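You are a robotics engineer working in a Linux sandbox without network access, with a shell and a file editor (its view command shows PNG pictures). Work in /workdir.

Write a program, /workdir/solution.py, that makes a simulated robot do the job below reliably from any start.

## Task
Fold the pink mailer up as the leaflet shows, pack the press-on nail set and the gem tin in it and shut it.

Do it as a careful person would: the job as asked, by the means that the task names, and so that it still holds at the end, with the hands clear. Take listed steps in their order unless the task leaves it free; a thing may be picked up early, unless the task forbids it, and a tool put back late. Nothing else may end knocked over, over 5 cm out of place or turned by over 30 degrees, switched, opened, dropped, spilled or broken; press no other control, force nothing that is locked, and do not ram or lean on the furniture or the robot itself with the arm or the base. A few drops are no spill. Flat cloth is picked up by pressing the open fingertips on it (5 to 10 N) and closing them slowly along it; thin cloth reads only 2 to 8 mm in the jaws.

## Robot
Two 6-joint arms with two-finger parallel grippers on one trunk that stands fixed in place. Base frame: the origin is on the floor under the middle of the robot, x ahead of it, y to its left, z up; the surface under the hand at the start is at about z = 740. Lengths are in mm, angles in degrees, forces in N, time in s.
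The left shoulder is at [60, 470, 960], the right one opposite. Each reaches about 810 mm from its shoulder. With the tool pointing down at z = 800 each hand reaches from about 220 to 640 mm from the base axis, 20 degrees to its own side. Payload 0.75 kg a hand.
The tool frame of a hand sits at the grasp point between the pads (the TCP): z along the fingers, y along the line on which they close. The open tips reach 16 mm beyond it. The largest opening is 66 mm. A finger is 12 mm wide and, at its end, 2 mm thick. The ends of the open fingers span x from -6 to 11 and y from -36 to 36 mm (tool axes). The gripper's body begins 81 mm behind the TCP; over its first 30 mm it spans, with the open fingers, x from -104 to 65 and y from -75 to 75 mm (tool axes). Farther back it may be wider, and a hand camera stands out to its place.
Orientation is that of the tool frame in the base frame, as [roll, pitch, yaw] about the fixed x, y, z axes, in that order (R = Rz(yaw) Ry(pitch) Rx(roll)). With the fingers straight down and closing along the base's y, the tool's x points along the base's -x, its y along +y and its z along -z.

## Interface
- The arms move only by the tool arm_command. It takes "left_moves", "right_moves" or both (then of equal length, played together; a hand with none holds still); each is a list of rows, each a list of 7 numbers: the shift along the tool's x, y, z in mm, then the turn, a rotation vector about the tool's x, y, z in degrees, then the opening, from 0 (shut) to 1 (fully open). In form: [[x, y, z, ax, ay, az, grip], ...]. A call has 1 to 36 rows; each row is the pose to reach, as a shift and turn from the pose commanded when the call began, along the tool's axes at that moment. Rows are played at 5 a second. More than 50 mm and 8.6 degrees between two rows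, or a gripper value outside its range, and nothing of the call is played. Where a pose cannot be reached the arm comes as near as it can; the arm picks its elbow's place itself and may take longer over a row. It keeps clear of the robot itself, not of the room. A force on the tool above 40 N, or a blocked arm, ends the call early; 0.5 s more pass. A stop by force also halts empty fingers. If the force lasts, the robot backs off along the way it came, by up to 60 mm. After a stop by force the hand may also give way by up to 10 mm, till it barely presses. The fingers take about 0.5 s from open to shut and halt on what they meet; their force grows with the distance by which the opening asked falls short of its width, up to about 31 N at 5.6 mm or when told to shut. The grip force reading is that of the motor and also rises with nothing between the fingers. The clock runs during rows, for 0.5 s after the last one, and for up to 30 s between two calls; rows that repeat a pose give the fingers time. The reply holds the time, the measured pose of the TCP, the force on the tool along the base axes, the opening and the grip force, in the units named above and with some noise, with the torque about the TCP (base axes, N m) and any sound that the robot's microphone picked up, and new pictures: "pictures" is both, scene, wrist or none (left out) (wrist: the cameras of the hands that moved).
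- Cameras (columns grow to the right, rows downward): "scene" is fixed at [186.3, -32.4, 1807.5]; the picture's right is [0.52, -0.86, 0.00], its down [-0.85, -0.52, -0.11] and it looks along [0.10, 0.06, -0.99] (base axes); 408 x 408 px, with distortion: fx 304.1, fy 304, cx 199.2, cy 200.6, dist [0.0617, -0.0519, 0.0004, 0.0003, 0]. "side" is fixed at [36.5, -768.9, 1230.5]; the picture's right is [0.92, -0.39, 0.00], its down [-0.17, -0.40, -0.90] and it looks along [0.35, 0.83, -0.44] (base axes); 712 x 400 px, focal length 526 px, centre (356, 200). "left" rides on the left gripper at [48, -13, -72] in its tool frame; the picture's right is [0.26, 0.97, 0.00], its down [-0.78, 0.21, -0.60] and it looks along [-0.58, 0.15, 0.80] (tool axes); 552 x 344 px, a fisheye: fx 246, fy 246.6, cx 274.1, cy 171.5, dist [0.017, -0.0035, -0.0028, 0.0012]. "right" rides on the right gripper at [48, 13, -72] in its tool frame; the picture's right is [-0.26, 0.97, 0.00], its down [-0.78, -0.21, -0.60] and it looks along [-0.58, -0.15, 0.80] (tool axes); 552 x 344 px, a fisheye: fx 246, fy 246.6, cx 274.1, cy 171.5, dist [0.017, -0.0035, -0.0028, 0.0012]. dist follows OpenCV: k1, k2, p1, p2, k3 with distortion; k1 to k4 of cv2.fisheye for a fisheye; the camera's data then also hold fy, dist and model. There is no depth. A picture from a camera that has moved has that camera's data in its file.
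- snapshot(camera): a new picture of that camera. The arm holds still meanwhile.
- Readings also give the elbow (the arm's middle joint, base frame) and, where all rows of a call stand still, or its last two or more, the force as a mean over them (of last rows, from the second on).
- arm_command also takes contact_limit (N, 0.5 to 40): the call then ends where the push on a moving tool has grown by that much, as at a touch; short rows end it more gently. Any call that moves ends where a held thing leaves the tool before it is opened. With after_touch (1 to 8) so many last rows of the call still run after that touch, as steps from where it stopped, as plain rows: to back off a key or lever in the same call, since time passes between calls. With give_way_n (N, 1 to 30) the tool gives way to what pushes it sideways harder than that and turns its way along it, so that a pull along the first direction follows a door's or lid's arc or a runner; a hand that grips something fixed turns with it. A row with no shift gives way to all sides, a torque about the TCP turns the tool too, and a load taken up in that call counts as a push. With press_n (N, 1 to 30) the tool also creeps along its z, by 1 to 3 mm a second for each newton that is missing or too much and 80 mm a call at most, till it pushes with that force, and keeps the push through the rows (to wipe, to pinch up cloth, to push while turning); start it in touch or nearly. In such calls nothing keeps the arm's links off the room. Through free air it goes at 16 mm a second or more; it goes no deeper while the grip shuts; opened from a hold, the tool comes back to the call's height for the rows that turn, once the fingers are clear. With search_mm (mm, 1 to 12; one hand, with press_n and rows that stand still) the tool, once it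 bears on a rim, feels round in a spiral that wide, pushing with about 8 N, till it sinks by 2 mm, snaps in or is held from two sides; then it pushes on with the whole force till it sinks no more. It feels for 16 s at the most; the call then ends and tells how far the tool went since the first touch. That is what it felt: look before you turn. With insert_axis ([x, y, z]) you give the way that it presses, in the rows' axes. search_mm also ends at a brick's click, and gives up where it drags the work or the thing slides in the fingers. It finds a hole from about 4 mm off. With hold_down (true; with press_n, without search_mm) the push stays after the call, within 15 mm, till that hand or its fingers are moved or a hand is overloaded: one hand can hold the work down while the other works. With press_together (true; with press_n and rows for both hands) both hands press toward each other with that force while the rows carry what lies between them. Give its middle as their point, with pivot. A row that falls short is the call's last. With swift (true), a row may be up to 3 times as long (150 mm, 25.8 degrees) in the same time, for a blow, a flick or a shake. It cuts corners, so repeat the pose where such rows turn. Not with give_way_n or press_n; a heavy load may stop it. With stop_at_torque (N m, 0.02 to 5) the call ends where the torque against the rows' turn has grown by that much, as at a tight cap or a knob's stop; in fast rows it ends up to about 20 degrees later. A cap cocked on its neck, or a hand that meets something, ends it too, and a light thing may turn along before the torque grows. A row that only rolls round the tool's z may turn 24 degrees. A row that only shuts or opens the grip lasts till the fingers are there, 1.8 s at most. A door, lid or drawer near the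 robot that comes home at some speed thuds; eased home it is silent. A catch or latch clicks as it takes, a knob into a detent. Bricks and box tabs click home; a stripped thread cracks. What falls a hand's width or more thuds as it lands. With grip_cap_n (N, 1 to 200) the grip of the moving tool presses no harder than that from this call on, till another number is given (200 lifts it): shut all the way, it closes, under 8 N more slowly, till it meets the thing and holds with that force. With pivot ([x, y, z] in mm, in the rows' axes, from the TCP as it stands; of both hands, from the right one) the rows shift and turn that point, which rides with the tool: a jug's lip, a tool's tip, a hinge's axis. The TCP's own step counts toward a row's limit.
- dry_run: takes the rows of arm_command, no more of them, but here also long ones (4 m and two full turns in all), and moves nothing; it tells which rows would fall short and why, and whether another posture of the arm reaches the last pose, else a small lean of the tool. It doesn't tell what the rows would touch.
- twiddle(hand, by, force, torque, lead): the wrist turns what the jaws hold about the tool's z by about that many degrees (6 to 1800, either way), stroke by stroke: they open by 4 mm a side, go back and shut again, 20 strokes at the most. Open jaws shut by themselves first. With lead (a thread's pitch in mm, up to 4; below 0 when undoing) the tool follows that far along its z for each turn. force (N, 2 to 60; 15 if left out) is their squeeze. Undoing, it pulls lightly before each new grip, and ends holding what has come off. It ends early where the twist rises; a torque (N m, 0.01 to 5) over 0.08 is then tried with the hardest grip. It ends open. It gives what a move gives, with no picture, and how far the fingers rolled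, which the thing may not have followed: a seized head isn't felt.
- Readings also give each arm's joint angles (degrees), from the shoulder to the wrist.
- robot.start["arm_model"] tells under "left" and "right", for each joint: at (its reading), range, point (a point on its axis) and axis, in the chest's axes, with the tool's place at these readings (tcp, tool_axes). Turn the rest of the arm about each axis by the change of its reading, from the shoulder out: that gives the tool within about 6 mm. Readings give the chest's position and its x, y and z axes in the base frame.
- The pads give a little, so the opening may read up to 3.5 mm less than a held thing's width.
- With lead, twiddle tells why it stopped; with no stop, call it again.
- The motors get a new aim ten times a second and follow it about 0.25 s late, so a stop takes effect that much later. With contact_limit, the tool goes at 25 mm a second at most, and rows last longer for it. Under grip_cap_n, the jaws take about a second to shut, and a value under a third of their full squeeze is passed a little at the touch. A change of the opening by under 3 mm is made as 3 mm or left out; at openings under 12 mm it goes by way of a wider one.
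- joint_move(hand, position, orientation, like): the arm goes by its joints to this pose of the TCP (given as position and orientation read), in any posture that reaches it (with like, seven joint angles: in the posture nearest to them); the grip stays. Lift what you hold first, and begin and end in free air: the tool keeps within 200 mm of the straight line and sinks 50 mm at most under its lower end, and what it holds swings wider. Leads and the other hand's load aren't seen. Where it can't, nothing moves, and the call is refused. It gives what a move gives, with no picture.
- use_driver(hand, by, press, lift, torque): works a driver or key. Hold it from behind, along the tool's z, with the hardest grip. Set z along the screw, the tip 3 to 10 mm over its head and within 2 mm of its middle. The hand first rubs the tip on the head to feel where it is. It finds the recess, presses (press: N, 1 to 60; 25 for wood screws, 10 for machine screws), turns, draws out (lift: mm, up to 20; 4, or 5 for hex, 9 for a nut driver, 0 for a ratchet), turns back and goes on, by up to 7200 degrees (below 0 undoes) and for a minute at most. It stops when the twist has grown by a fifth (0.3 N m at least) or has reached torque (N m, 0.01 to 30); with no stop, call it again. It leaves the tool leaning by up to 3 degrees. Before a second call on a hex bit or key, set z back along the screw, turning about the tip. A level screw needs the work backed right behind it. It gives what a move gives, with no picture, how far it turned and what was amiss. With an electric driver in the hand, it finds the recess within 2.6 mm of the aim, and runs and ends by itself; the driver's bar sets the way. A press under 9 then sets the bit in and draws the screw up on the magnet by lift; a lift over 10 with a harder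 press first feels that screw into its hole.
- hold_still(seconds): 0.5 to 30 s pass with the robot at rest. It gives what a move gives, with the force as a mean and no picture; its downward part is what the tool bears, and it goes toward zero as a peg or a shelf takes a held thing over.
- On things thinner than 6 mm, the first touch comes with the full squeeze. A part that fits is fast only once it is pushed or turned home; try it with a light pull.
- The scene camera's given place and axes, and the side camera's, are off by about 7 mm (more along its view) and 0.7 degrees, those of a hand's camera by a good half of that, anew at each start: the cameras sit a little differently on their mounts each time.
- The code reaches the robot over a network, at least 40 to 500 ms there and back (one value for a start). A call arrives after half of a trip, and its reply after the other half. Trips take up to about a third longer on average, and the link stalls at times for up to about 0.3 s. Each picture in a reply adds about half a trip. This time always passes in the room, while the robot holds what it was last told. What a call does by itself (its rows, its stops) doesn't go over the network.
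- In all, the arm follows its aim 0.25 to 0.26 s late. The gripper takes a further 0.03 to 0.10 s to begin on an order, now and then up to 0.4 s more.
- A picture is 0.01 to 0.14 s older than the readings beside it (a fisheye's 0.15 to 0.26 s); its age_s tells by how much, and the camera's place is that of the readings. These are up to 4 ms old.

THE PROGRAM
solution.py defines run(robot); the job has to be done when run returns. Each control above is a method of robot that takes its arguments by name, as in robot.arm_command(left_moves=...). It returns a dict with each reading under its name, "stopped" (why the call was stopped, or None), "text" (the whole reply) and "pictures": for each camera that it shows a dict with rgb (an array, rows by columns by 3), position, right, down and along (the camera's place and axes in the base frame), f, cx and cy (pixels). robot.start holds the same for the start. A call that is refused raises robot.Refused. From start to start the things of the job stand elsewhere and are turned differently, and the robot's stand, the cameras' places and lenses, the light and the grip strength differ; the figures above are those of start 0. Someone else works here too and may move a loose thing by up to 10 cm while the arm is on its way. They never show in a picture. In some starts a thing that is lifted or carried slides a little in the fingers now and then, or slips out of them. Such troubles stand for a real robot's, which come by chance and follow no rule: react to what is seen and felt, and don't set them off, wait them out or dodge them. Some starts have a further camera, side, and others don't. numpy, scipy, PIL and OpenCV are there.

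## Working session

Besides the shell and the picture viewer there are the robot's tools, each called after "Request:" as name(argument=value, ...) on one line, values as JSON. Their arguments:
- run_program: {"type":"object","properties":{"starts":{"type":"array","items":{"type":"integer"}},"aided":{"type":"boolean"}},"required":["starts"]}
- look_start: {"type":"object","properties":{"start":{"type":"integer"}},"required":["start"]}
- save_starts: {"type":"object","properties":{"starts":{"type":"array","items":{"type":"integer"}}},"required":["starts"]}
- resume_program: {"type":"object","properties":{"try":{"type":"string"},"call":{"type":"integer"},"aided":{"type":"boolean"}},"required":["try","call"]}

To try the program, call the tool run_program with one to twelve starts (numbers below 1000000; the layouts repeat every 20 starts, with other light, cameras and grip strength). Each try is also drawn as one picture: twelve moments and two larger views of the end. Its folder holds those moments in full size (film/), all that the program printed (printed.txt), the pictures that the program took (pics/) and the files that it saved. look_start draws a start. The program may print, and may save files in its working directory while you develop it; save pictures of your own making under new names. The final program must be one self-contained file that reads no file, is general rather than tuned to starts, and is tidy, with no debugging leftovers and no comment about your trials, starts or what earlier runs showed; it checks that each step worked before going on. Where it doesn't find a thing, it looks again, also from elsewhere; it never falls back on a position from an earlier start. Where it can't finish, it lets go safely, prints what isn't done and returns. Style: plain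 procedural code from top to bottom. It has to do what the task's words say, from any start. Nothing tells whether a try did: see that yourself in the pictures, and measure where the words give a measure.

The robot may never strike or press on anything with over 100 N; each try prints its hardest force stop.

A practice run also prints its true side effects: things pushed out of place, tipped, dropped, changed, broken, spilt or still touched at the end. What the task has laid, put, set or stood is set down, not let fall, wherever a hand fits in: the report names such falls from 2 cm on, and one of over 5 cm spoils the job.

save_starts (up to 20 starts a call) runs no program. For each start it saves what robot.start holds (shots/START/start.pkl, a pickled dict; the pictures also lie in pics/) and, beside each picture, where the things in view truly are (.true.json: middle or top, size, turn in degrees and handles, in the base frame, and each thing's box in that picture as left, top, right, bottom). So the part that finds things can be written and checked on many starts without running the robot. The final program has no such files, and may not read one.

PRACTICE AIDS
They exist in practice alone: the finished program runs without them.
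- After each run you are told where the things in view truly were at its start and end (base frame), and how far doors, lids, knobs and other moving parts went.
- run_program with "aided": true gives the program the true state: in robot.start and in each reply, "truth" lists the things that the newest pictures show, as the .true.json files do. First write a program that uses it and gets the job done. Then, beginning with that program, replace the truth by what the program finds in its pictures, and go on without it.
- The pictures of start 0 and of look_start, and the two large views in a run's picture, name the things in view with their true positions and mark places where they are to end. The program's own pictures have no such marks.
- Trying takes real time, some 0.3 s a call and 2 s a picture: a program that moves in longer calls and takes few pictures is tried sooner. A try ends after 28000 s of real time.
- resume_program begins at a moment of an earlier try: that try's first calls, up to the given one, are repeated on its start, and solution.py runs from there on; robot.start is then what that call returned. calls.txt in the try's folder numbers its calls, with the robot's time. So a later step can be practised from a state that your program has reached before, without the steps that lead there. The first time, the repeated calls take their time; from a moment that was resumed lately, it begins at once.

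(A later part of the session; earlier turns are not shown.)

```bash
cd /workdir && cat lib5.py lib6.py tail.py mk
```

```text
def hinged(x0, a, p):
    """point p of the blank turned by a about the cross crease at x0 (positive lifts the lid's end)"""
    c = V(x0, 0, 1.5); return Ry(-a) @ (V(*p) - c) + c
def lever(h, a, out=0, P=0, dz=0, U=0):
    return W(hinged(51.5, -a, (-111 - out, side(h) * 30, 1)) + V(0, 0, dz), Ry(-9) @ lean(h, 90, 0, -90), 1, -SG[h], F=Ry(a) @ V(P, 0, U))
def wing(h, b, a=0, gap=0, F=0, y=112, t=55):
    """shut fingers under the lid's wing; b: back crease, a: front crease"""
    p = hinged(-51.5, a, on('lid', {'back': b}, (170, side(h) * y, -np.interp(a + b, [30, 90], [20, 8]) - gap)))
    return W(p, lean(h, 90, t, 90), 0, F=Ry(-a - b) @ V(0, 0, F))
def fpush(h, a, r=44, P=0, F=0, y=None):
    Rw, t = panel('front', {'front': a})
    p = Rw @ V(-111, side(h) * (y or np.interp(a, [50, 110], [30, 45])), 0) + t; T = np.interp(a, [50, 140], [12, 10])
    d = (59.5 - r) * (V(cs(T)[1], 0, -cs(T)[0]) if a < 90 - T else Rw[:, 0])
    return W(p + d, Ry(-T) @ lean(h, 90, np.interp(a, [40, 110], [0, 22]), -90), np.interp(a, [110, 140], [1, 0.6]), -SG[h], F=Rw @ V(P, 0, F))
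def unhold(h, out=(0, 0, 0), up=60):
    a = S['aim'][h]; go(**{h: [dict(shifted(a, (0, 0, 0)), n=4), shifted(a, (0, 0, 15)), shifted(a, V(0, 0, up) + out)]}, step=20)
def away(h, x=0, y=200, z=120, tilt=20):
    go(**{h: over(h, W((x, side(h) * y, z), lean(h, 90, tilt), 0), z)}, step=45, astep=8)
def pick_edge(h, e, P, U, z=60):
    """e(out, P, dz, U): the fingertip at the edge"""
    go(**{h: over(h, e(7, 0, 14, 0), z)}, step=40, astep=8)
    go(**{h: [e(7, 0, -3, 0)]}, step=4); z0 = tip(h)[2] - 1; log('down', tip(h))
    against(h, [dict(e(0, P, z0 - 2, 0), n=6, stuck=1)], k=0.5); log('edge', tip(h))
    against(h, [dict(e(0, P, z0 + 4, U), n=9)], k=0.5); log('up', tip(h)); return z0
def hold(h, x, y, R, F=14, z=60, g=0, above=15):
    w = W((x, y, 4), R, g)
    go(**{h: over(h, shifted(w, (0, 0, above)), z)}, step=40, astep=8)
    go(**{h: [w, pushing(w, (0, 0, -F))]}, step=10)
def fpush(h, a, r=44, P=0, F=0, out=0):
    Rw, t = panel('front', {'front': a})
    p = Rw @ V(-111, side(h) * np.interp(a, [50, 110], [30, 45]), 0) + t; T = np.interp(a, [50, 140], [12, 10])
    d = (59.5 - r) * (V(cs(T)[1], 0, -cs(T)[0]) if a < 90 - T else Rw[:, 0])
    return W(p + d - V(out, 0, 0), Ry(-T) @ lean(h, 90, np.interp(a, [40, 110], [0, 22]), -90), np.interp(a, [110, 140], [1, 0.6]), -SG[h], F=Rw @ V(P, 0, F))
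def tk(h, b, a=0, gap=0, F=0, u=170, t=None):
    """shut fingers behind the lid, u from the back crease; b: back crease, a: front crease"""
    c = a + b; t = t or np.interp(c, [20, 60, 100, 135], [57, 62, 62, 30])
    p = hinged(-51.5, a, on('lid', {'back': b}, (51.5 + u, side(h) * np.interp(c, [100, 130], [58, 50]), np.interp(c, [10, 50, 90, 120, 135], [-24, -16, -10, -5, -1]) - gap)))
    return W(p, lean(h, np.interp(c, [50, 120], [90, 102]), t, 90), 0, F=Ry(-c) @ V(0, 0, F))
def ear(h, wall, a, e, gap=0, F=1.1, r=35, u=24):
    s = side(h); k = 1 if wall == 'back' else -1; name = (wall[0] + 'ear', s); A = {wall: a, name: e}
    if k > 0: R = lean(h, np.interp(e, [0, 60, 165], [100, 85, 60]), np.interp(e, [60, 165], [45, 38]), 180)
    else: R = lean(h, np.interp(e, [0, 60, 165], [96, 98, 110]), np.interp(e, [-20, 40, 120, 165], [22, 40, 45, 35]), 90)
    return W(on(name, A, (k * (51.5 + u), s * (85 + r), -np.interp(e, [-40, 0, 60, 110], [22, 10, 5, 3]) - gap)), R, 0, F=panel(name, A)[0][:, 2] * F)
def ear(h, wall, a, e, gap=0, F=1.1):
    s = side(h); k = 1 if wall == 'back' else -1; name = (wall[0] + 'ear', s); A = {wall: a, name: e}; E = [-40, -15, 0, 30, 60, 90, 120, 165]
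    if k > 0: R = lean(h, np.interp(e, [0, 60, 165], [100, 86, 72]), 57, 180); r = np.interp(e, [0, 60], [26, 36]); d = np.interp(e, E, [46, 22, 13, 7, 5, 3, 4, 5]); u = 30
    else: R = lean(h, np.interp(e, [0, 60], [95, 90]), 21, 180); r = np.interp(e, [-40, 0, 60, 120], [32, 27, 33, 38]); d = np.interp(e, E, [25, 17, 14, 13, 9, 6, 11, 14]); u = 28
    return W(on(name, A, (k * (51.5 + u), s * (85 + r), -d - gap)), R, 0, F=panel(name, A)[0][:, 2] * F)
def fold_ear(h, wall, top=165):
    a = ang(wall + ' wall'); e0 = max(-40, ang('%s %s ear' % (h, wall))); w = ear(h, wall, a, e0, 8, 0)
    go(**{h: over(h, backed(w, 45), 90)}, step=40, astep=8); go(**{h: [w]}, step=15); last = e0
    for e in (30, 110, top):
        go(**{h: [ear(h, wall, a, b) for b in np.linspace(last, e, 8)[1:]]}); see('%s ear %d' % (wall, e), 'scene', h=h); last = e
    look('side', h)
    go(**{h: [ear(h, wall, a, b, F=0) for b in range(top - 10, 70, -15)]}); go(**{h: [backed(S['aim'][h], 60)]}); see('left', 'scene', h=h)
def flap_hold(h): hold(h, -22, side(h) * 136, lean(h, 90, 42, 0), F=22, z=100); sync(); st('hold')
def ear(h, wall, a, e, gap=0, F=1.1):
    s = side(h); k = 1 if wall == 'back' else -1; name = (wall[0] + 'ear', s); A = {wall: a, name: e}; E = [-40, -15, 0, 30, 60, 90, 120, 165]
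    r = np.interp(e, [0, 60], [26, 37])
    if k > 0: R = lean(h, np.interp(e, [0, 60, 165], [100, 86, 72]), 57, 180); d = np.interp(e, E, [46, 22, 13, 7, 5, 3, 4, 5])
    else: R = lean(h, np.interp(e, [0, 60, 120, 165], [102, 96, 95, 106]), np.interp(e, [-40, 0], [48, 55]), 180); d = np.interp(e, E, [38, 23, 17, 8, 6, 3, 5, 5]); r = np.interp(e, [-40, 0, 60], [34, 28, 37])
    return W(on(name, A, (k * (51.5 + 28), s * (85 + r), -d - gap)), R, 0, F=panel(name, A)[0][:, 2] * F)
def hemR(h, t): return Ry(-15) @ lean(h, 90, t, 180)
def floor_hold(h, F=20): hold(h, -12, side(h) * 30, hemR(h, 20), F=F, z=110); sync(); st('hold')
def sflap(h, a, out=0, P=0, dz=0, U=0):
    """the outer pad on the free edge of the side flap"""
    s = side(h); c, n = cs(a); r = 123.7 + out
    return W((-24, s * (88.3 + r * c), 1 + r * n + dz), lean(h, 90, 9, 180), 1, SG[h], F=V(0, -s * c, -n) * P + V(0, -s * n, c) * U)
def raise_flap(h, a, F=1):
    """shut fingers behind the side flap, their flank on its free edge"""
    s = side(h); c, n = cs(a); t = np.interp(a, [20, 60, 90], [30, 24, 15]); L = np.interp(a, [15, 40], [14, 22]); R = hemR(h, t)
    m = V(0, s * cs(t)[0], -cs(t)[1])
    return W(V(-8, s * (88.3 + 124 * c), 124 * n) + V(0, -s * cs(t)[1], -cs(t)[0]) * L + m * (4 + 0.375 * L), R, 0, F=V(0, -s * n, c) * F)
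def hem(h, b, r=40, gap=None, F=1.5):
    """the inner fingertip on the inner wall, folded by b in all"""
    s = side(h); A = {('outer', s): 91, ('top', s): min(b, 88), ('inner', s): b - min(b, 88)}
    p = on(('inner', s), A, (-8, s * (154.1 + r), -np.interp(b, [0, 40, 90, 130], [12, 6, 1, 0]))); t = np.interp(b, [0, 60, 110, 170], [15, 5, 5, 0])
    gap = gap or (np.interp(b, [0, 60], [0, 50]) if b < 60 else min(66, 90 - s * p[1] + np.interp(b, [90, 130, 170], [10, 4, 0])))
    return W(p, hemR(h, t), gap / 66, -SG[h], F=panel(('inner', s), A)[0][:, 2] * F * (b < 130))
def hemR(h, t): return Ry(-10) @ lean(h, 90, t, 180)
def floor_hold(h, F=20): hold(h, 2, side(h) * 30, hemR(h, 20), F=F, z=110); sync(); st('hold')
def sflap(h, a, out=0, P=0, dz=0, U=0, deep=0, g=1):
    """the outer pad on the free edge of the side flap"""
    s = side(h); c, n = cs(a); r = 123.7 + out
    return W((np.interp(a, [40, 80], [-24, -12]), s * (88.3 + r * c - 0.16 * deep), 1 + r * n + dz - deep), Ry(-np.interp(a, [30, 70], [0, 10])) @ lean(h, 90, 9, 180), g, SG[h], F=V(0, -s * c, -n) * P + V(0, -s * n, c) * U)
def raise_flap(h, a, F=1, out=0):
    """shut fingers behind the side flap, their flank on its free edge"""
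    s = side(h); c, n = cs(a); t = 12; L = 24; m = V(0, s * cs(t)[0], -cs(t)[1])
    return W(V(-2, s * (88.3 + 124 * c), 124 * n) + V(0, -s * cs(t)[1], -cs(t)[0]) * L + m * (4 + 0.375 * L + out), hemR(h, t), 0, F=V(0, -s * n, c) * F)
def hem(h, b, r=36, gap=None, F=1.5):
    """the inner fingertip on the inner wall, folded by b in all"""
    s = side(h); A = {('outer', s): 91, ('top', s): min(b, 88), ('inner', s): b - min(b, 88)}
    p = on(('inner', s), A, (-2, s * (154.1 + r), -np.interp(b, [0, 40, 90, 130], [7, 3, 1, 0]))); t = np.interp(b, [0, 60, 110, 170], [12, 5, 5, 0])
    gap = gap or (np.interp(b, [0, 60], [0, 50]) if b < 60 else min(66, 90 - s * p[1] + np.interp(b, [90, 130, 170], [10, 4, 0])))
    return W(p, hemR(h, t), gap / 66, -SG[h], F=panel(('inner', s), A)[0][:, 2] * F * (b < 130))
def roller(h, z, gap, F=0, t=61, L=16):
    R = lean(h, 90, t, 90); d = V(5 + 0.286 * L, 0, -L)
    return W(V(0, side(h) * 85, z) - R @ d, R, gap / 66, F=(0, 0, -F))
def floor_hold(h, F=20): hold(h, 0, side(h) * 28, hemR(h, 17), F=F, z=120); sync(); st('hold')
def roller(h, z, gap, F=0, t=61, L=15):
    R = lean(h, 82, t, 82); d = V(5 + 0.286 * L, 0, -L)
    return W(V(0, side(h) * 85, z) - R @ d, R, gap / 66, F=(0, 0, -F))
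def lift_flap(h):
    P = 8; z0 = pick_edge(h, lambda out, P, dz, U: sflap(h, 0, out, P, dz, U), P, 1, 90)
    against(h, [sflap(h, a, 0, P, z0, 1) for a in range(4, 43, 3)], 9, k=0.5); see('lifted', h, h=h)
    against(h, [sflap(h, 36, 0, 3), sflap(h, 28), sflap(h, 20, 6), sflap(h, 13, 10, deep=16, g=0.75)], 12, k=0.5); see('left', h, h=h)
    against(h, [sflap(h, a, 0, U=1.2, deep=16, g=0.75) for a in range(13, 86, 6)], 15, k=0.5); see('raised', h, 'scene', h=h)
    go(**{h: [sflap(h, a, deep=16, g=0.75) for a in (75, 60, 45)] + [sflap(h, 42, 10, deep=0, g=0.75), sflap(h, 42, 10, deep=-40, g=0.75)]}); see('rest', h, h=h)
def clamp(h, y, z, gap):
    """the inner fingertip at y, z"""
    return W((2, side(h) * y, z), hemR(h, 0), gap / 66, -SG[h])
def sounds():
    for tag, s, r in S['log']:
        for l in r['text'].split('\n') if 'text' in r and tag != 'snapshot' else []:
            if 'click' in l or 'thud' in l or 'sound' in l: log('SOUND', s['n'], l)
def rest_on(h, z, gap, F):
    go(**{h: over(h, roller(h, z + 16, gap), 120)}, step=40, astep=8); go(**{h: [roller(h, z, gap), dict(roller(h, z - 1, gap, F), n=4)]}, step=10); see('on', h, 'scene', h=h); sync()
def do_hem(h):
    go(**{h: over(h, raise_flap(h, 45, 0, 10), 130)}); go(**{h: [raise_flap(h, a) for a in range(45, 92, 9)]}); see('a90', h, h=h)
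    go(**{h: [hem(h, b) for b in (10, 20, 30, 40, 50, 60, 75, 90, 100, 110, 120)] + [clamp(h, 48, 35, 45), clamp(h, 52, 9, 39)]}, step=10); see('low', h, h=h)
    go(**{h: [dict(clamp(h, 90 - g, 10, g), n=2) for g in (32, 25, 18, 12, 7, 7)]}); see('pinch %.1f %.1f' % (S['r'][h + '_opening'], S['r'][h + '_finger_force']), h, h=h)
    go(**{h: [dict(clamp(h, 72, 10, 28), n=4), clamp(h, 72, 90, 28)]}); see('out', h, 'scene', h=h)
BOX = {'front': 90, 'back': 90, **{(n, s): 90 for n in ('fear', 'bear', 'outer', 'top', 'inner') for s in (1, -1)}}
def lid_pinch(h, gap): return W((51.5, side(h) * 56, 128), lean(h, 90, 62, -90), gap / 66)
def wedge(h, lid, tuck, off=0, gap=None, r=32, F=0):
    """the front fingertip on the tuck, the rear one behind the lid"""
    A = dict(BOX, lid=lid, tuck=tuck); t = np.interp(lid + tuck, [0, 60, 100, 180], [-12, 0, 8, 25])
    R = Ry(-t) @ lean(h, 90, np.interp(lid + tuck, [0, 60, 150], [36, 28, 15]), 90); p = on('tuck', A, (210 + r, side(h) * 15, -off - np.interp(tuck, [0, 30, 60, 90, 120], [11, 5, 4, 2, 1])))
    Rl, tl = panel('lid', A); n = -Rl[:, 2]; c = Ry(-t)[:, 0]
    gap = min(66, max(0, (tl - p) @ n / (c @ n) + 2)) if gap is None else gap
    return W(p, R, gap / 66, 1 if R[0, 1] < 0 else -1, F=panel('tuck', A)[0][:, 2] * F)
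def wingp(h, w, off=0, r=32, u=32, F=0, back=2):
    """the front fingertip on the wing, the rear one behind the lid"""
    s = side(h); A = {**BOX, ('wing', s): w}
    R = lean(h, np.interp(w, [0, 60], [102, 90]), 58, -90); p = on(('wing', s), A, (110.7 + u, s * (77 + r), -off - np.interp(w, [0, 30, 60, 90, 120], [7, 5, 3, 1.5, 0])))
    gap = max(0, 53 + back - p[0])
    return W(p, R, gap / 66, 1 if R[0, 1] < 0 else -1, F=panel(('wing', s), A)[0][:, 2] * F)
def hem_hold(h, z=0, F=0):
    R = lean(h, 90, 58, -90); L = 11; d = V(-5 - 0.49 * L, 0, -L)
    return W(V(-28, side(h) * 87, 62 + z) - R @ d, R, 0, F=(0, 0, -F))
def setdown(h, y, z, gap, roll=10, x=5):
    """the item's middle at x, y; z: its lowest edge above the floor"""
    B = Rx(side(h) * roll); return W(V(x, side(h) * y, 3 + z + 27 * cs(roll)[1]) + B @ V(0, 0, 5), B @ Ry(-13) @ lean(h, 90, 0, 180), gap / 66)
def item(n): t = S['T'][n]; return '%s %s yaw %s tilt %s' % (n[:4], fm(S['M'][0].T @ (V(*t['centre']) - S['M'][1])), t['yaw'], t['tilt'])
def pack(h, name, width, y):
    t = S['T'][name]; yaw = (t['yaw'] - 90) % 180 + 90 if name != 'gem tin' else 180
    g = dict(p=V(*t['centre'][:2], 745), R=Rz(yaw) @ Ry(-13) @ lean(h, 90, 0, 180), g=1, f=0, F=np.zeros(3), n=None)
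    go(**{h: over(h, shifted(g, (0, 0, 40)), 130)}, step=45, astep=8); see('above', h, h=h)
    go(**{h: [g]}, step=10); go(**{h: [dict(g, g=0, n=1), dict(g, g=0, n=5)]}, grip_cap_n=10); see('grip %.1f %.1f' % (S['r'][h + '_opening'], S['r'][h + '_finger_force']), h, h=h)
    g['g'] = 0; w = setdown(h, y, 85, 0)
    go(**{h: [shifted(g, (0, 0, 30))] + over(h, dict(w, p=w['p'] + V(0, side(h) * 130, 0)), 95) + [w]}, step=30, astep=8); see('over %.1f' % S['r'][h + '_opening'], h, 'scene', h=h); log(item(name))
    go(**{h: [setdown(h, y, 0, 0)]}, step=10); see('down', h, 'scene', h=h); log(item(name))
    go(**{h: [dict(setdown(h, y, 0, width + 6), n=4), setdown(h, y, 80, width + 6), shifted(setdown(h, y, 110, width + 6), (0, side(h) * 170, 0))]}, step=20, grip_cap_n=200); see('out', 'scene', h=h); log(item(name))
def fold_wing(h, top=158):
    w = wingp(h, 0, 8); go(**{h: over(h, backed(w, 60), 120)}, step=45, astep=8); go(**{h: [w]}, step=15)
    for part in ((0, 10, 20, 30, 40, 50, 60), (75, 90, 105, 120), (130, 140, 150, top, top)):
        go(**{h: [wingp(h, a, F=2 * (a < 110)) for a in part]}, step=10); see('w%d %.1f' % (part[-1], S['r'][h + '_opening']), h, 'scene', h=h)
    go(**{h: [wingp(h, a) for a in (140, 120, 100, 85)] + [backed(wingp(h, 85, 14), 0), backed(wingp(h, 85, 14), 70)]}, step=20); see('rest', h, 'scene', h=h)
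def lid_pinch(h, gap): return W((51.5, side(h) * 48, 124), lean(h, 90, 72, -90), gap / 66)
def wedge(h, lid, tuck, off=0, gap=None, r=42, F=0, y=-22, dx=0):
    """the front fingertip on the tuck, the rear one behind the lid"""
    A = dict(BOX, lid=lid, tuck=tuck); t = np.interp(lid + tuck, [0, 60, 100, 180], [-12, 0, 8, 25])
    R = Ry(-t) @ lean(h, 90, np.interp(lid + tuck, [0, 60, 150], [42, 36, 20]), 90); p = on('tuck', A, (210 + r, side(h) * y, -off - np.interp(tuck, [0, 30, 60, 90, 120], [9, 5, 4, 2, 1]))) - V(dx, 0, 0)
    Rl, tl = panel('lid', A); n = -Rl[:, 2]; c = Ry(-t)[:, 0]
    gap = min(66, max(0, (tl - p) @ n / (c @ n) + 2)) if gap is None else gap
    return W(p, R, gap / 66, 1 if R[0, 1] < 0 else -1, F=panel('tuck', A)[0][:, 2] * F)
def wingp(h, w, off=0, r=40, u=46, F=0, back=2, dx=0):
    """the front fingertip on the wing, the rear one behind the lid"""
    s = side(h); A = {**BOX, ('wing', s): w}
    R = lean(h, np.interp(w, [0, 60], [100, 90]), 62, -90); p = on(('wing', s), A, (110.7 + u, s * (77 + r), -off - np.interp(w, [0, 30, 60, 90, 120], [7, 5, 4, 2, 1]))) - V(dx, 0, 0)
    gap = min(66, max(0, 53 + back - p[0]))
    return W(p, R, gap / 66, 1 if R[0, 1] < 0 else -1, F=panel(('wing', s), A)[0][:, 2] * F)
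def hem_hold(h, z=0, F=0, gap=44, x=-14):
    R = lean(h, 90, 58, -90); L = 12; d = V(-5 - 0.49 * L, 0, -L)
    return W(V(x, side(h) * 87, 62 + z) - R @ d, R, gap / 66, F=(0, 0, -F))
def hold_hem(h): go(**{h: over(h, hem_hold(h, 15), 110)}, step=45, astep=8); go(**{h: [hem_hold(h), dict(hem_hold(h, -1, 18), n=6)]}, step=10); sync(); st('held')
def fold_wing(h, top=158):
    w = wingp(h, 0, 8); go(**{h: over(h, backed(w, 60), 120)}, step=45, astep=8); go(**{h: [w]}, step=15)
    for part in ((0, 10, 20, 30, 40), (50, 60, 70), (80, 90, 105, 120), (130, 140, 150, top, top)):
        against(h, [wingp(h, a, F=2.2 * (a < 110), dx=np.interp(a, [0, 40, 60, 100], [0, 14, 12, 0]), r=np.interp(a, [90, 130], [40, 36])) for a in part], 10, 0.7); see('w%d %.1f' % (part[-1], S['r'][h + '_opening']), h, 'scene', h=h)
    against(h, [wingp(h, a) for a in (140, 120, 100, 85)] + [backed(wingp(h, 85, 14), 0), backed(wingp(h, 85, 14), 70)], 20); see('rest', h, 'scene', h=h)
def behind(name, A, p, reach, R, F=0, off=0, dx=0):
    """one finger behind a panel with its tip at p; the panel ends reach farther up the finger"""
    n = panel(name, A)[0][:, 2]; m = n @ R; f = -np.sign(R[0, 1])
    d = max(m @ V(x, y, -l) for l in (0, reach) for y in (0, f * (4 + 0.375 * l)) for x in (-5 - 0.49 * l, 5 + 0.29 * l))
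    return on(name, A, (*p, 0)) - n * (d + off) - V(dx, 0, 0), f, n * F
def wedge(h, lid, tuck, off=0, gap=None, r=None, F=0, y=-22, dx=0):
    """the front finger on the tuck, the rear one behind the lid"""
    A = dict(BOX, lid=lid, tuck=tuck); t = np.interp(tuck, [0, 30, 60, 90, 135], [5, 26, 38, 34, 12]); r = r or np.interp(tuck, [40, 90], [35, 40])
    R = Ry(-t) @ lean(h, 90, np.interp(tuck, [0, 50, 90, 135], [36, 15, 15, 30]), 90); p, f, F = behind('tuck', A, (210 + r, side(h) * y), (53 - r) * 1.25, R, F, off, dx)
    gap = np.clip((55 - p[0]) / cs(t)[0], 0, 66) * np.interp(tuck, [30, 70], [0, 1])
    return W(p, R, gap / 66, f, F)
def wingp(h, w, off=0, F=0, dx=0):
    """the front finger on the wing, the rear one behind the lid"""
    s = side(h); A = {**BOX, ('wing', s): w}; az = np.interp(w, [0, 30, 60, 90, 130], [88, 68, 60, 64, 84]); r = np.interp(w, [40, 120], [31, 37])
    R = lean(h, az, 58, -90); p, f, F = behind(('wing', s), A, (110.7 + 45, s * (77 + r)), (50 - r) * 1.15, R, F, off, dx)
    gap = np.clip((55 - p[0]) / cs(az)[1], 0, 66) * np.interp(w, [30, 70], [0, 1])
    return W(p, R, gap / 66, f, F)
def hold_hem(h):
    go(**{h: over(h, shifted(hem_hold(h, 25), (0, 80 * side(h), 0)), 90) + [hem_hold(h, 15)]}, step=45, astep=8); go(**{h: [hem_hold(h), dict(hem_hold(h, -1, 18), n=6)]}, step=10); sync(); st('held')
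def fold_wing(h, top=158):
    w = wingp(h, 0, 8); go(**{h: over(h, backed(w, 70), 120)}, step=45, astep=8); go(**{h: [w]}, step=15)
    for part in ((0, 10, 20, 30, 40), (50, 60, 70), (80, 90, 105, 120), (130, 140, 150, top, top)):
        against(h, [wingp(h, a, F=np.interp(a, [0, 10, 110, 130], [1, 3, 3, 0]), dx=np.interp(a, [0, 20, 60, 100], [0, 5, 4, 0])) for a in part], 10, 0.9); look(h, 'scene'); st('w%d %.1f' % (part[-1], S['r'][h + '_opening']))
    against(h, [wingp(h, a) for a in (140, 120, 100, 85)] + [backed(wingp(h, 85, 14), 0), backed(wingp(h, 85, 14), 90)], 20); see('rest', h, 'scene', h=h)

def shut(h, lid, tuck, r=29, off=0, wide=0, F=0):
    """the lid's front edge between the fingertips"""
    A = dict(BOX, lid=lid, tuck=tuck); t = np.interp(lid, [0, 66], [10, 28]); R = Ry(-t) @ lean(h, 90, np.interp(lid, [0, 40], [25, 12]), 90)
    c, z = Ry(-t)[:, 0], -Ry(-t)[:, 2]; p = on('tuck', A, (210 + r, 0, -1 - off)); apex = on('lid', A, (210, 0, 0)); e = -panel('lid', A)[0][:, 0]
    q = apex + e * ((p - apex) @ z) / (e @ z); gap = max((q - p) @ c, (apex - p) @ c) + off
    f = -np.sign(R[0, 1]); g = min(66, gap + wide)
    return W(p + c * gap, R, g / 66, -f, F=V(0, 0, -F))
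def lid_press(h, lid, F=0, u=76, t=28):
    R = Ry(-t) @ lean(h, 90, 12, 90); A = dict(BOX, lid=lid)
    return W(on('lid', A, (110.7 + u, 0, -1)), R, 1, np.sign(R[0, 1]), F=panel('lid', A)[0][:, 2] * F)
def tip_hold(h, z=0, F=0): return W((-5, side(h) * 87.5, 63 + z), lean(h, 90, 40, 0), 0, F=(0, 0, -F))
def run(robot):
    import traceback
    try: main(robot)
    except Exception: log(traceback.format_exc())
    dump()
#!/bin/sh
cat lib0.py mail.py lib2.py lib3.py lib4.py lib5.py lib6.py $1 tail.py > solution.py
```

```bash
cd /workdir && for f in e27 e29 e30 e31 e32 e34 e36 e37 e38 e39 e40; do echo "## $f"; cat $f.py; done; cat runs/046*/log.txt | grep -v WARN | cut -c1-220
```

```text
## e27
def main(robot):
    init(robot,(32,39)); h='left'; P=10
    z0=pick_edge(h,lambda out,P,dz,U: lever(h,0,out,P,dz,U),P,1.5,30)
    against(h,[lever(h,a,0,P,z0,1.5) for a in range(3,30,2)],9,k=0.5); see('l29',h=h)
    against(h,[lever(h,a,0,P,z0,1.5) for a in range(32,51,3)],9,k=0.5); see('l50',h,'side',h=h)
    against(h,[lever(h,44,0,4),lever(h,36,0,2),lever(h,28,0),lever(h,22,20)],12,k=0.5); see('left',h=h)
    unhold('right',(0,-120,40)); sync(); st('free')
    b=ang('back wall')
    if b<10: return
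    hold('left',-78,30,lean('left',90,25,180),F=20); st('hold'); h='right'
    go(right=over(h,wing(h,b,y=165,gap=4),70),step=40,astep=8); go(right=[wing(h,b,gap=4)],step=15); see('under')
    go(right=[wing(h,b,a,F=1) for a in range(4,49,4)],step=20); see('w48',h,'scene','side')
    go(right=[wing(h,b,a) for a in range(40,-1,-8)],step=25); see('back'); go(right=[wing(h,b,y=165)]); unhold('left',(0,60,20)); sync(); st('free')
## e29
def main(robot):
    init(robot,(34,72)); h='left'
    hold('right',15,-32,lean('right',90,30,0),F=22,z=110,above=30); sync(); st('hold')
    go(left=over(h,fpush(h,10,52,out=14),70),step=40,astep=8); see('at',h,h=h)
    against(h,[dict(fpush(h,10,52,6,1),n=5)]+[fpush(h,a,np.interp(a,[30,60],[52,46]),np.interp(a,[25,55],[6,0]),3) for a in range(14,91,4)],6,k=0.5); see('f90',h=h)
    against(h,[fpush(h,a,46,0,3.5) for a in range(98,147,8)]+[fpush(h,146,46,0,4)],6,k=0.5); see('f146',h,'scene','side',h=h)
    against(h,[fpush(h,152,46,0,8)],6,k=0.5); see('f152',h,h=h)
    against(h,[fpush(h,a,46) for a in range(136,60,-10)]+[fpush(h,62,46,out=10)],15); see('rest',h=h)
    unhold('right',(0,-120,40)); b=ang('back wall')
    hold('left',-8,30,Ry(-8)@lean('left',90,22,180),F=20,z=110); sync(); st('hold'); h='right'
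    go(right=over(h,wing(h,b,y=165,gap=4),70),step=40,astep=8); go(right=[wing(h,b,gap=4)],step=15)
    go(right=[wing(h,a,F=1.3) for a in np.linspace(b,104,16)],step=20); see('w104',h,'scene','side')
    go(right=[wing(h,a) for a in range(96,39,-8)],step=25); see('back')
## e30
def main(robot):
    init(robot,(35,87)); h='left'
    against(h,[fpush(h,158,48,0,9)],6,k=0.5); see('f158',h,h=h)
    against(h,[fpush(h,164,48,0,10)],6,k=0.5); see('f164',h,'side',h=h)
    against(h,[fpush(h,a,46) for a in range(146,70,-10)]+[fpush(h,72,46,out=10)],15); see('rest',h,'side',h=h)
    unhold('right',(0,-120,40)); b=ang('back wall')
    hold('left',-8,30,Ry(-8)@lean('left',90,22,180),F=20,z=110); sync(); st('hold'); h='right'
    w=tk(h,b,gap=4); go(right=over(h,shifted(w,(0,-85,0)),70),step=40,astep=8); go(right=[w],step=15)
    go(right=[tk(h,a,F=1) for a in np.linspace(b,106,16)],step=20); see('w104',h,'scene','side')
    go(right=[tk(h,a) for a in range(96,39,-8)],step=25); see('back')
    unhold('left',(0,0,40)); hold('left',-22,134,lean('left',90,35,0),F=22,z=100); sync(); st('hold')
    go(right=[tk(h,a,F=1) for a in np.linspace(ang('back wall'),110,10)],step=20); see('b110')
    go(right=[tk(h,b,F=160/u,u=u) for b,u in ((120,160),(128,120),(134,80),(138,56))],step=15); see('b138',h,'scene','side')
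    for b,F in ((148,6),(156,8),(163,10)):
        go(right=[tk(h,b,F=F,u=52)],step=6); see('b%d'%b)
    look('side'); go(right=[tk(h,b,u=u) for b,u in ((150,52),(138,60),(128,120),(118,160),(100,170),(70,170))],step=25); see('rest',h,'scene','side')
## e31
def main(robot):
    init(robot,(36,109)); h='right'
    unhold('left',(0,0,40)); flap_hold('left')
    go(right=[tk(h,a,F=1) for a in np.linspace(ang('back wall'),110,10)],step=20); see('b110')
    go(right=[tk(h,b,F=160/u,u=u) for b,u in ((120,160),(128,120),(134,85),(138,68))],step=15); see('b138',h,'scene')
    for b,F in ((146,9),(153,12),(160,13)):
        w=tk(h,b,F=F,u=64); go(right=[dict(w,F=w['F']+V(-2,0,0))],step=6); see('b%d'%b)
    look('side'); go(right=[tk(h,b,u=u) for b,u in ((150,64),(138,68),(128,120),(118,160),(100,170),(75,170))],step=25); go(right=[backed(S['aim'][h],100)]); see('rest',h,'scene','side')
    fold_ear(h,'back'); fold_ear(h,'front')
## e32
def main(robot):
    init(robot,(37,148)); h='right'
    fold_ear(h,'front')
    unhold('left',(0,0,60)); flap_hold('right'); h='left'
    fold_ear(h,'back'); fold_ear(h,'front')
## e34
def main(robot):
    init(robot,(38,192)); h='left'; o='right'
    b=ang('back wall')-6; w=tk(h,b,gap=4)
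    go(left=over(h,shifted(w,(10,60,0)),170),step=40,astep=8); go(left=[w],step=15)
    go(left=[tk(h,a,F=0.5) for a in np.linspace(b,104,8)],step=20); see('b104',h,'scene',h=h)
    go(left=[tk(h,a) for a in (96,88,80)]+[shifted(tk(h,80),(0,100,0))],step=25); see('back',h=h)
    go(left=over(h,fpush(h,66,46,out=10),120),step=40,astep=8)
    go(left=[fpush(h,a,46,0,1) for a in range(66,98,5)],step=8); see('f96',h,'scene',h=h)
    go(left=[fpush(h,85,46),fpush(h,80,46,out=10),shifted(fpush(h,80,46,out=10),(0,0,70))],step=15); see('front',h=h)
    unhold(o,(0,0,80)); floor_hold(o); lift_flap(h)
    unhold(o,(0,0,0),130); sync(); st('free')
    go(right=over(o,roller(o,75,64),120),step=40,astep=8); go(right=[roller(o,58,64),dict(roller(o,56,60,7),n=4)],step=10); see('on',o,'side','scene'); sync()
    go(left=over(h,raise_flap(h,45,0,10),130)); go(left=[raise_flap(h,a) for a in range(45,92,9)]); see('a90',h,'side',h=h)
    for part in ((10,20,30,40,50,60),(75,90,100,110,120,130),(140,150,160,170)):
        go(left=[hem(h,b) for b in part],step=10); see('b%d'%part[-1],h,'scene',h=h)
    go(left=[dict(hem(h,179,gap=9),n=5),dict(hem(h,179,gap=6),n=4)]); st('p'); see('pinch %.1f %.1f'%(S['r']['left_opening'],S['r']['left_finger_force']),h,'scene','side',h=h)
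## e36
def main(robot):
    init(robot,(41,266)); h='left'; o='right'
    go(left=[clamp(h,72,90,28)]); unhold(o,(0,-40,0),70); sync(); st('free')
    floor_hold(h); lift_flap(o); unhold(h,(0,0,0),130); sync(); st('free')
    rest_on(h,62,40,10); do_hem(o)
    rest_on(o,62,40,12); unhold(o,(0,-60,0),70); unhold(h,(0,60,0),70); sync(); see('done','side')
    sounds()
## e37
def main(robot):
    init(robot,(42,311)); h='left'; o='right'
    pack(o,'press-on nail set',54,34); pack(h,'gem tin',48,36); sync()
    w=lid_pinch(o,40); go(right=over(o,backed(w,85),120),step=45,astep=8); go(right=[w,dict(lid_pinch(o,0),n=5)],step=15); see('pinch %.1f'%S['r']['right_opening'],o,'scene'); sync()
    w=wedge(h,0,0,8); go(left=over(h,backed(w,50),200),step=45,astep=8); go(left=[w],step=15)
    for part in ((0,10,20,30,40,50,60),(75,90,105,120,130)):
        go(left=[wedge(h,0,a,F=3*(a<110)) for a in part],step=10); see('t%d'%part[-1],h,'scene','side',h=h)
    go(left=[wedge(h,0,a) for a in (115,100,85,70)]+[backed(wedge(h,0,65,10),50)],step=20); see('rest',h,'scene',h=h)
    go(left=[shifted(S['aim'][h],(0,130,0))]); fold_wing(h)
    go(right=[dict(lid_pinch(o,40),n=3),backed(lid_pinch(o,40),85)],step=20)
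    go(left=over(h,hem_hold(h,15),110),step=45,astep=8); go(left=[hem_hold(h),dict(hem_hold(h,-1,10),n=4)],step=10); sync(); st('held')
    fold_wing(o)
## e38
def main(robot):
    init(robot,(43,339)); h='left'; o='right'
    w=lid_pinch(o,40); go(right=over(o,backed(w,85),120),step=45,astep=8); go(right=[w,dict(lid_pinch(o,0),n=5)],step=15); see('pinch %.1f'%S['r']['right_opening'],o,'scene'); sync()
    w=wedge(h,0,0,8); go(left=over(h,backed(w,50),200),step=45,astep=8); go(left=[w],step=15)
    for part in ((0,10,20,30,40),(50,60,70),(80,90,105),(120,135,135)):
        against(h,[wedge(h,0,a,F=3.3*(a<110),dx=np.interp(a,[0,40,60,100],[0,8,8,0]),r=np.interp(a,[90,130],[42,38])) for a in part],10,0.9); look(h,'scene','side'); st('t%d'%part[-1])
    against(h,[wedge(h,0,a) for a in (115,100,85,70)]+[backed(wedge(h,0,65,10),50)],20); see('rest',h,'scene',h=h)
    go(left=[shifted(S['aim'][h],(0,170,0))])
    go(right=[dict(lid_pinch(o,40),n=3),backed(lid_pinch(o,40),95)],step=20)
    hold_hem(o); fold_wing(h); unhold(o,(0,-70,0),40)
    hold_hem(h); fold_wing(o)
## e39
def main(robot):
    init(robot,(44,345)); h='left'; o='right'
    w=wedge(h,0,0,8); go(left=over(h,backed(w,50),200),step=45,astep=8); go(left=[w],step=15)
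    for part in ((0,10,20,30,40),(50,60,70),(80,90,105),(120,135,135)):
        against(h,[wedge(h,0,a,F=np.interp(a,[0,10,110,130],[1,5,5,2]),dx=np.interp(a,[0,20,60,100],[0,6,6,0])) for a in part],10,1); look(h,'scene'); st('t%d'%part[-1])
    against(h,[wedge(h,0,a) for a in (115,100,85,70)]+[backed(wedge(h,0,65,10),50)],20); see('rest',h,'scene',h=h)
    go(left=[shifted(S['aim'][h],(0,170,0))])
    go(right=[dict(lid_pinch(o,40),n=3),backed(lid_pinch(o,40),130)],step=20); sync()
    hold_hem(o); fold_wing(h); unhold(o,(0,-90,0),40)
    hold_hem(h); fold_wing(o)
## e40
def main(robot):
    init(robot,(45,389)); h='right'; o='left'
    fold_wing(h)
    unhold(o,(0,50,0),30); go(left=over(o,tip_hold(o,15),90),step=40); go(left=[tip_hold(o),dict(tip_hold(o,0,15),n=5)],step=10); sync(); st('held')
    w=shut(h,0,74,off=8); go(right=over(h,backed(w,45),200),step=45,astep=8); go(right=[w],step=15); see('at')
    for part in (((0,80),(5,92),(12,104)),((18,110),(25,113),(35,113)),((45,113),(53,113)),((60,112),(66,110))):
        go(right=[shut(h,l,t,F=np.interp(l,[0,5,20],[2,5,1])) for l,t in part],step=8); look(h,'scene','side'); st('l%d %.1f'%(part[-1][0],S['r']['right_opening']))
    go(right=[dict(shut(h,66,110,wide=40,F=1),n=4)]+[lid_press(h,l,1.5) for l in (70,76,82)],step=8); see('p82',h,'scene','side')
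    go(right=[lid_press(h,90,3),dict(lid_press(h,91,10),n=4)],step=6); see('p90',h,'scene','side')
    unhold(h,(0,-100,40)); unhold(o,(0,100,0)); see('end','scene','side'); call('hold_still',seconds=10); see('end','scene'); sounds()
394 w40 5.8 L(-13 68 66)e(1 -4 3)F(-9 7 24) R(33 -107 105)e(-4 1 -1)F(7 4 -6) | fw=90 bw=90 l=4 tf=74 low=90 lwt=94 liw=85 lfe=90 lbe=90 llw=87 row=90 rwt=94 riw=85 rfe=90 rbe=89 rlw=44 | (394 9 741) -95.0 
397 w70 40.6 L(-13 67 66)e(1 -4 3)F(-5 6 25) R(17 -94 106)e(-3 0 -0)F(-3 -4 -3) | fw=90 bw=90 l=4 tf=74 low=90 lwt=94 liw=85 lfe=90 lbe=90 llw=87 row=90 rwt=94 riw=85 rfe=90 rbe=89 rlw=76 | (394 9 741) -95.0 
400 w120 37.7 L(-13 67 66)e(1 -4 3)F(-8 8 25) R(19 -64 106)e(1 -2 -0)F(-6 -5 3) | fw=90 bw=90 tf=74 low=90 lwt=94 liw=85 lfe=90 lbe=90 llw=87 row=90 rwt=94 riw=85 rfe=90 rbe=89 rlw=121 | (394 9 741) -95.0 
403 w158 20.3 L(-13 67 66)e(1 -4 3)F(-7 4 23) R(36 -46 104)e(1 -3 -2)F(-7 -8 4) | fw=90 bw=90 tf=73 low=90 lwt=94 liw=85 lfe=90 lbe=90 llw=87 row=90 rwt=94 riw=85 rfe=90 rbe=89 rlw=156 | (394 9 741) -95.0 
406 rest R(-18 -168 155)e(-2 -0 1)F(3 4 -6) | fw=90 bw=90 l=2 tf=73 low=90 lwt=94 liw=85 lfe=90 lbe=90 llw=87 row=90 rwt=94 riw=85 rfe=90 rbe=89 rlw=85 | (394 9 741) -95.0 
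410 held L(-4 88 61)e(1 -1 -2)F(-3 2 13) R(-19 -168 155)e(-3 -2 1)F(2 3 -3) | fw=90 bw=90 tf=73 low=90 lwt=94 liw=85 lfe=90 lbe=89 llw=87 row=90 rwt=94 riw=85 rfe=90 rbe=89 rlw=85 | (394 9 742) -95.0 
414 at R(62 -2 183)e(0 -3 -2)F(-8 -12 -0) | fw=90 bw=90 tf=73 low=90 lwt=94 liw=85 lfe=90 lbe=89 llw=87 row=90 rwt=94 riw=85 rfe=90 rbe=89 rlw=85 | (394 9 741) -95.0 
418 l12 30.4 L(-5 88 61)e(1 -1 -2)F(-2 0 14) R(35 -3 149)e(1 -3 -5)F(7 10 2) | fw=90 bw=91 l=12 tf=115 low=90 lwt=94 liw=85 lfe=90 lbe=89 llw=87 row=90 rwt=94 riw=85 rfe=90 rbe=89 rlw=85 | (394 9 741) -95.0 
422 l35 29.9 L(-5 88 61)e(1 -1 -2)F(-1 1 13) R(9 -3 131)e(4 -3 2)F(2 2 7) | fw=90 bw=91 l=32 tf=116 low=90 lwt=94 liw=85 lfe=90 lbe=89 llw=87 row=90 rwt=94 riw=85 rfe=90 rbe=89 rlw=86 | (394 9 741) -95.0 
426 l53 33.9 L(-5 88 61)e(1 -1 -2)F(-0 1 13) R(-8 -1 107)e(-2 -1 0)F(0 1 6) | fw=90 bw=91 l=54 tf=109 low=90 lwt=94 liw=85 lfe=90 lbe=89 llw=88 row=90 rwt=94 riw=85 rfe=89 rbe=89 rlw=88 | (394 9 741) -95.0 
430 l66 37.7 L(-5 88 61)e(1 -1 -2)F(-0 1 14) R(-12 -0 91)e(-2 -0 1)F(-0 1 5) | fw=90 bw=91 l=67 tf=105 low=90 lwt=94 liw=85 lfe=90 lbe=89 llw=88 row=90 rwt=94 riw=85 rfe=89 rbe=89 rlw=88 | (394 9 741) -95.0 
434 p82 R(-17 -5 74)e(7 -5 0)F(3 1 5) | fw=90 bw=91 l=81 tf=98 low=90 lwt=94 liw=85 lfe=90 lbe=89 llw=89 row=90 rwt=94 riw=85 rfe=89 rbe=89 rlw=89 | (394 9 741) -95.0 
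438 p90 R(-16 -5 73)e(9 -5 10)F(-3 -8 23) | fw=90 bw=90 l=83 tf=96 low=90 lwt=94 liw=85 lfe=90 lbe=89 llw=89 row=90 rwt=94 riw=85 rfe=89 rbe=89 rlw=89 | (394 9 741) -95.0 
442 end R(-24 -102 161)e(0 -2 -1)F(2 8 -3) | fw=90 bw=91 l=82 tf=97 low=90 lwt=94 liw=85 lfe=90 lbe=89 llw=89 row=90 rwt=94 riw=85 rfe=89 rbe=90 rlw=89 | (394 9 741) -95.0 
444 end R(-24 -104 161)e(0 -4 -1)F(2 5 -4) | fw=90 bw=91 l=82 tf=97 low=90 lwt=94 liw=85 lfe=90 lbe=89 llw=89 row=90 rwt=94 riw=85 rfe=89 rbe=90 rlw=89 | (394 9 741) -95.0 
```

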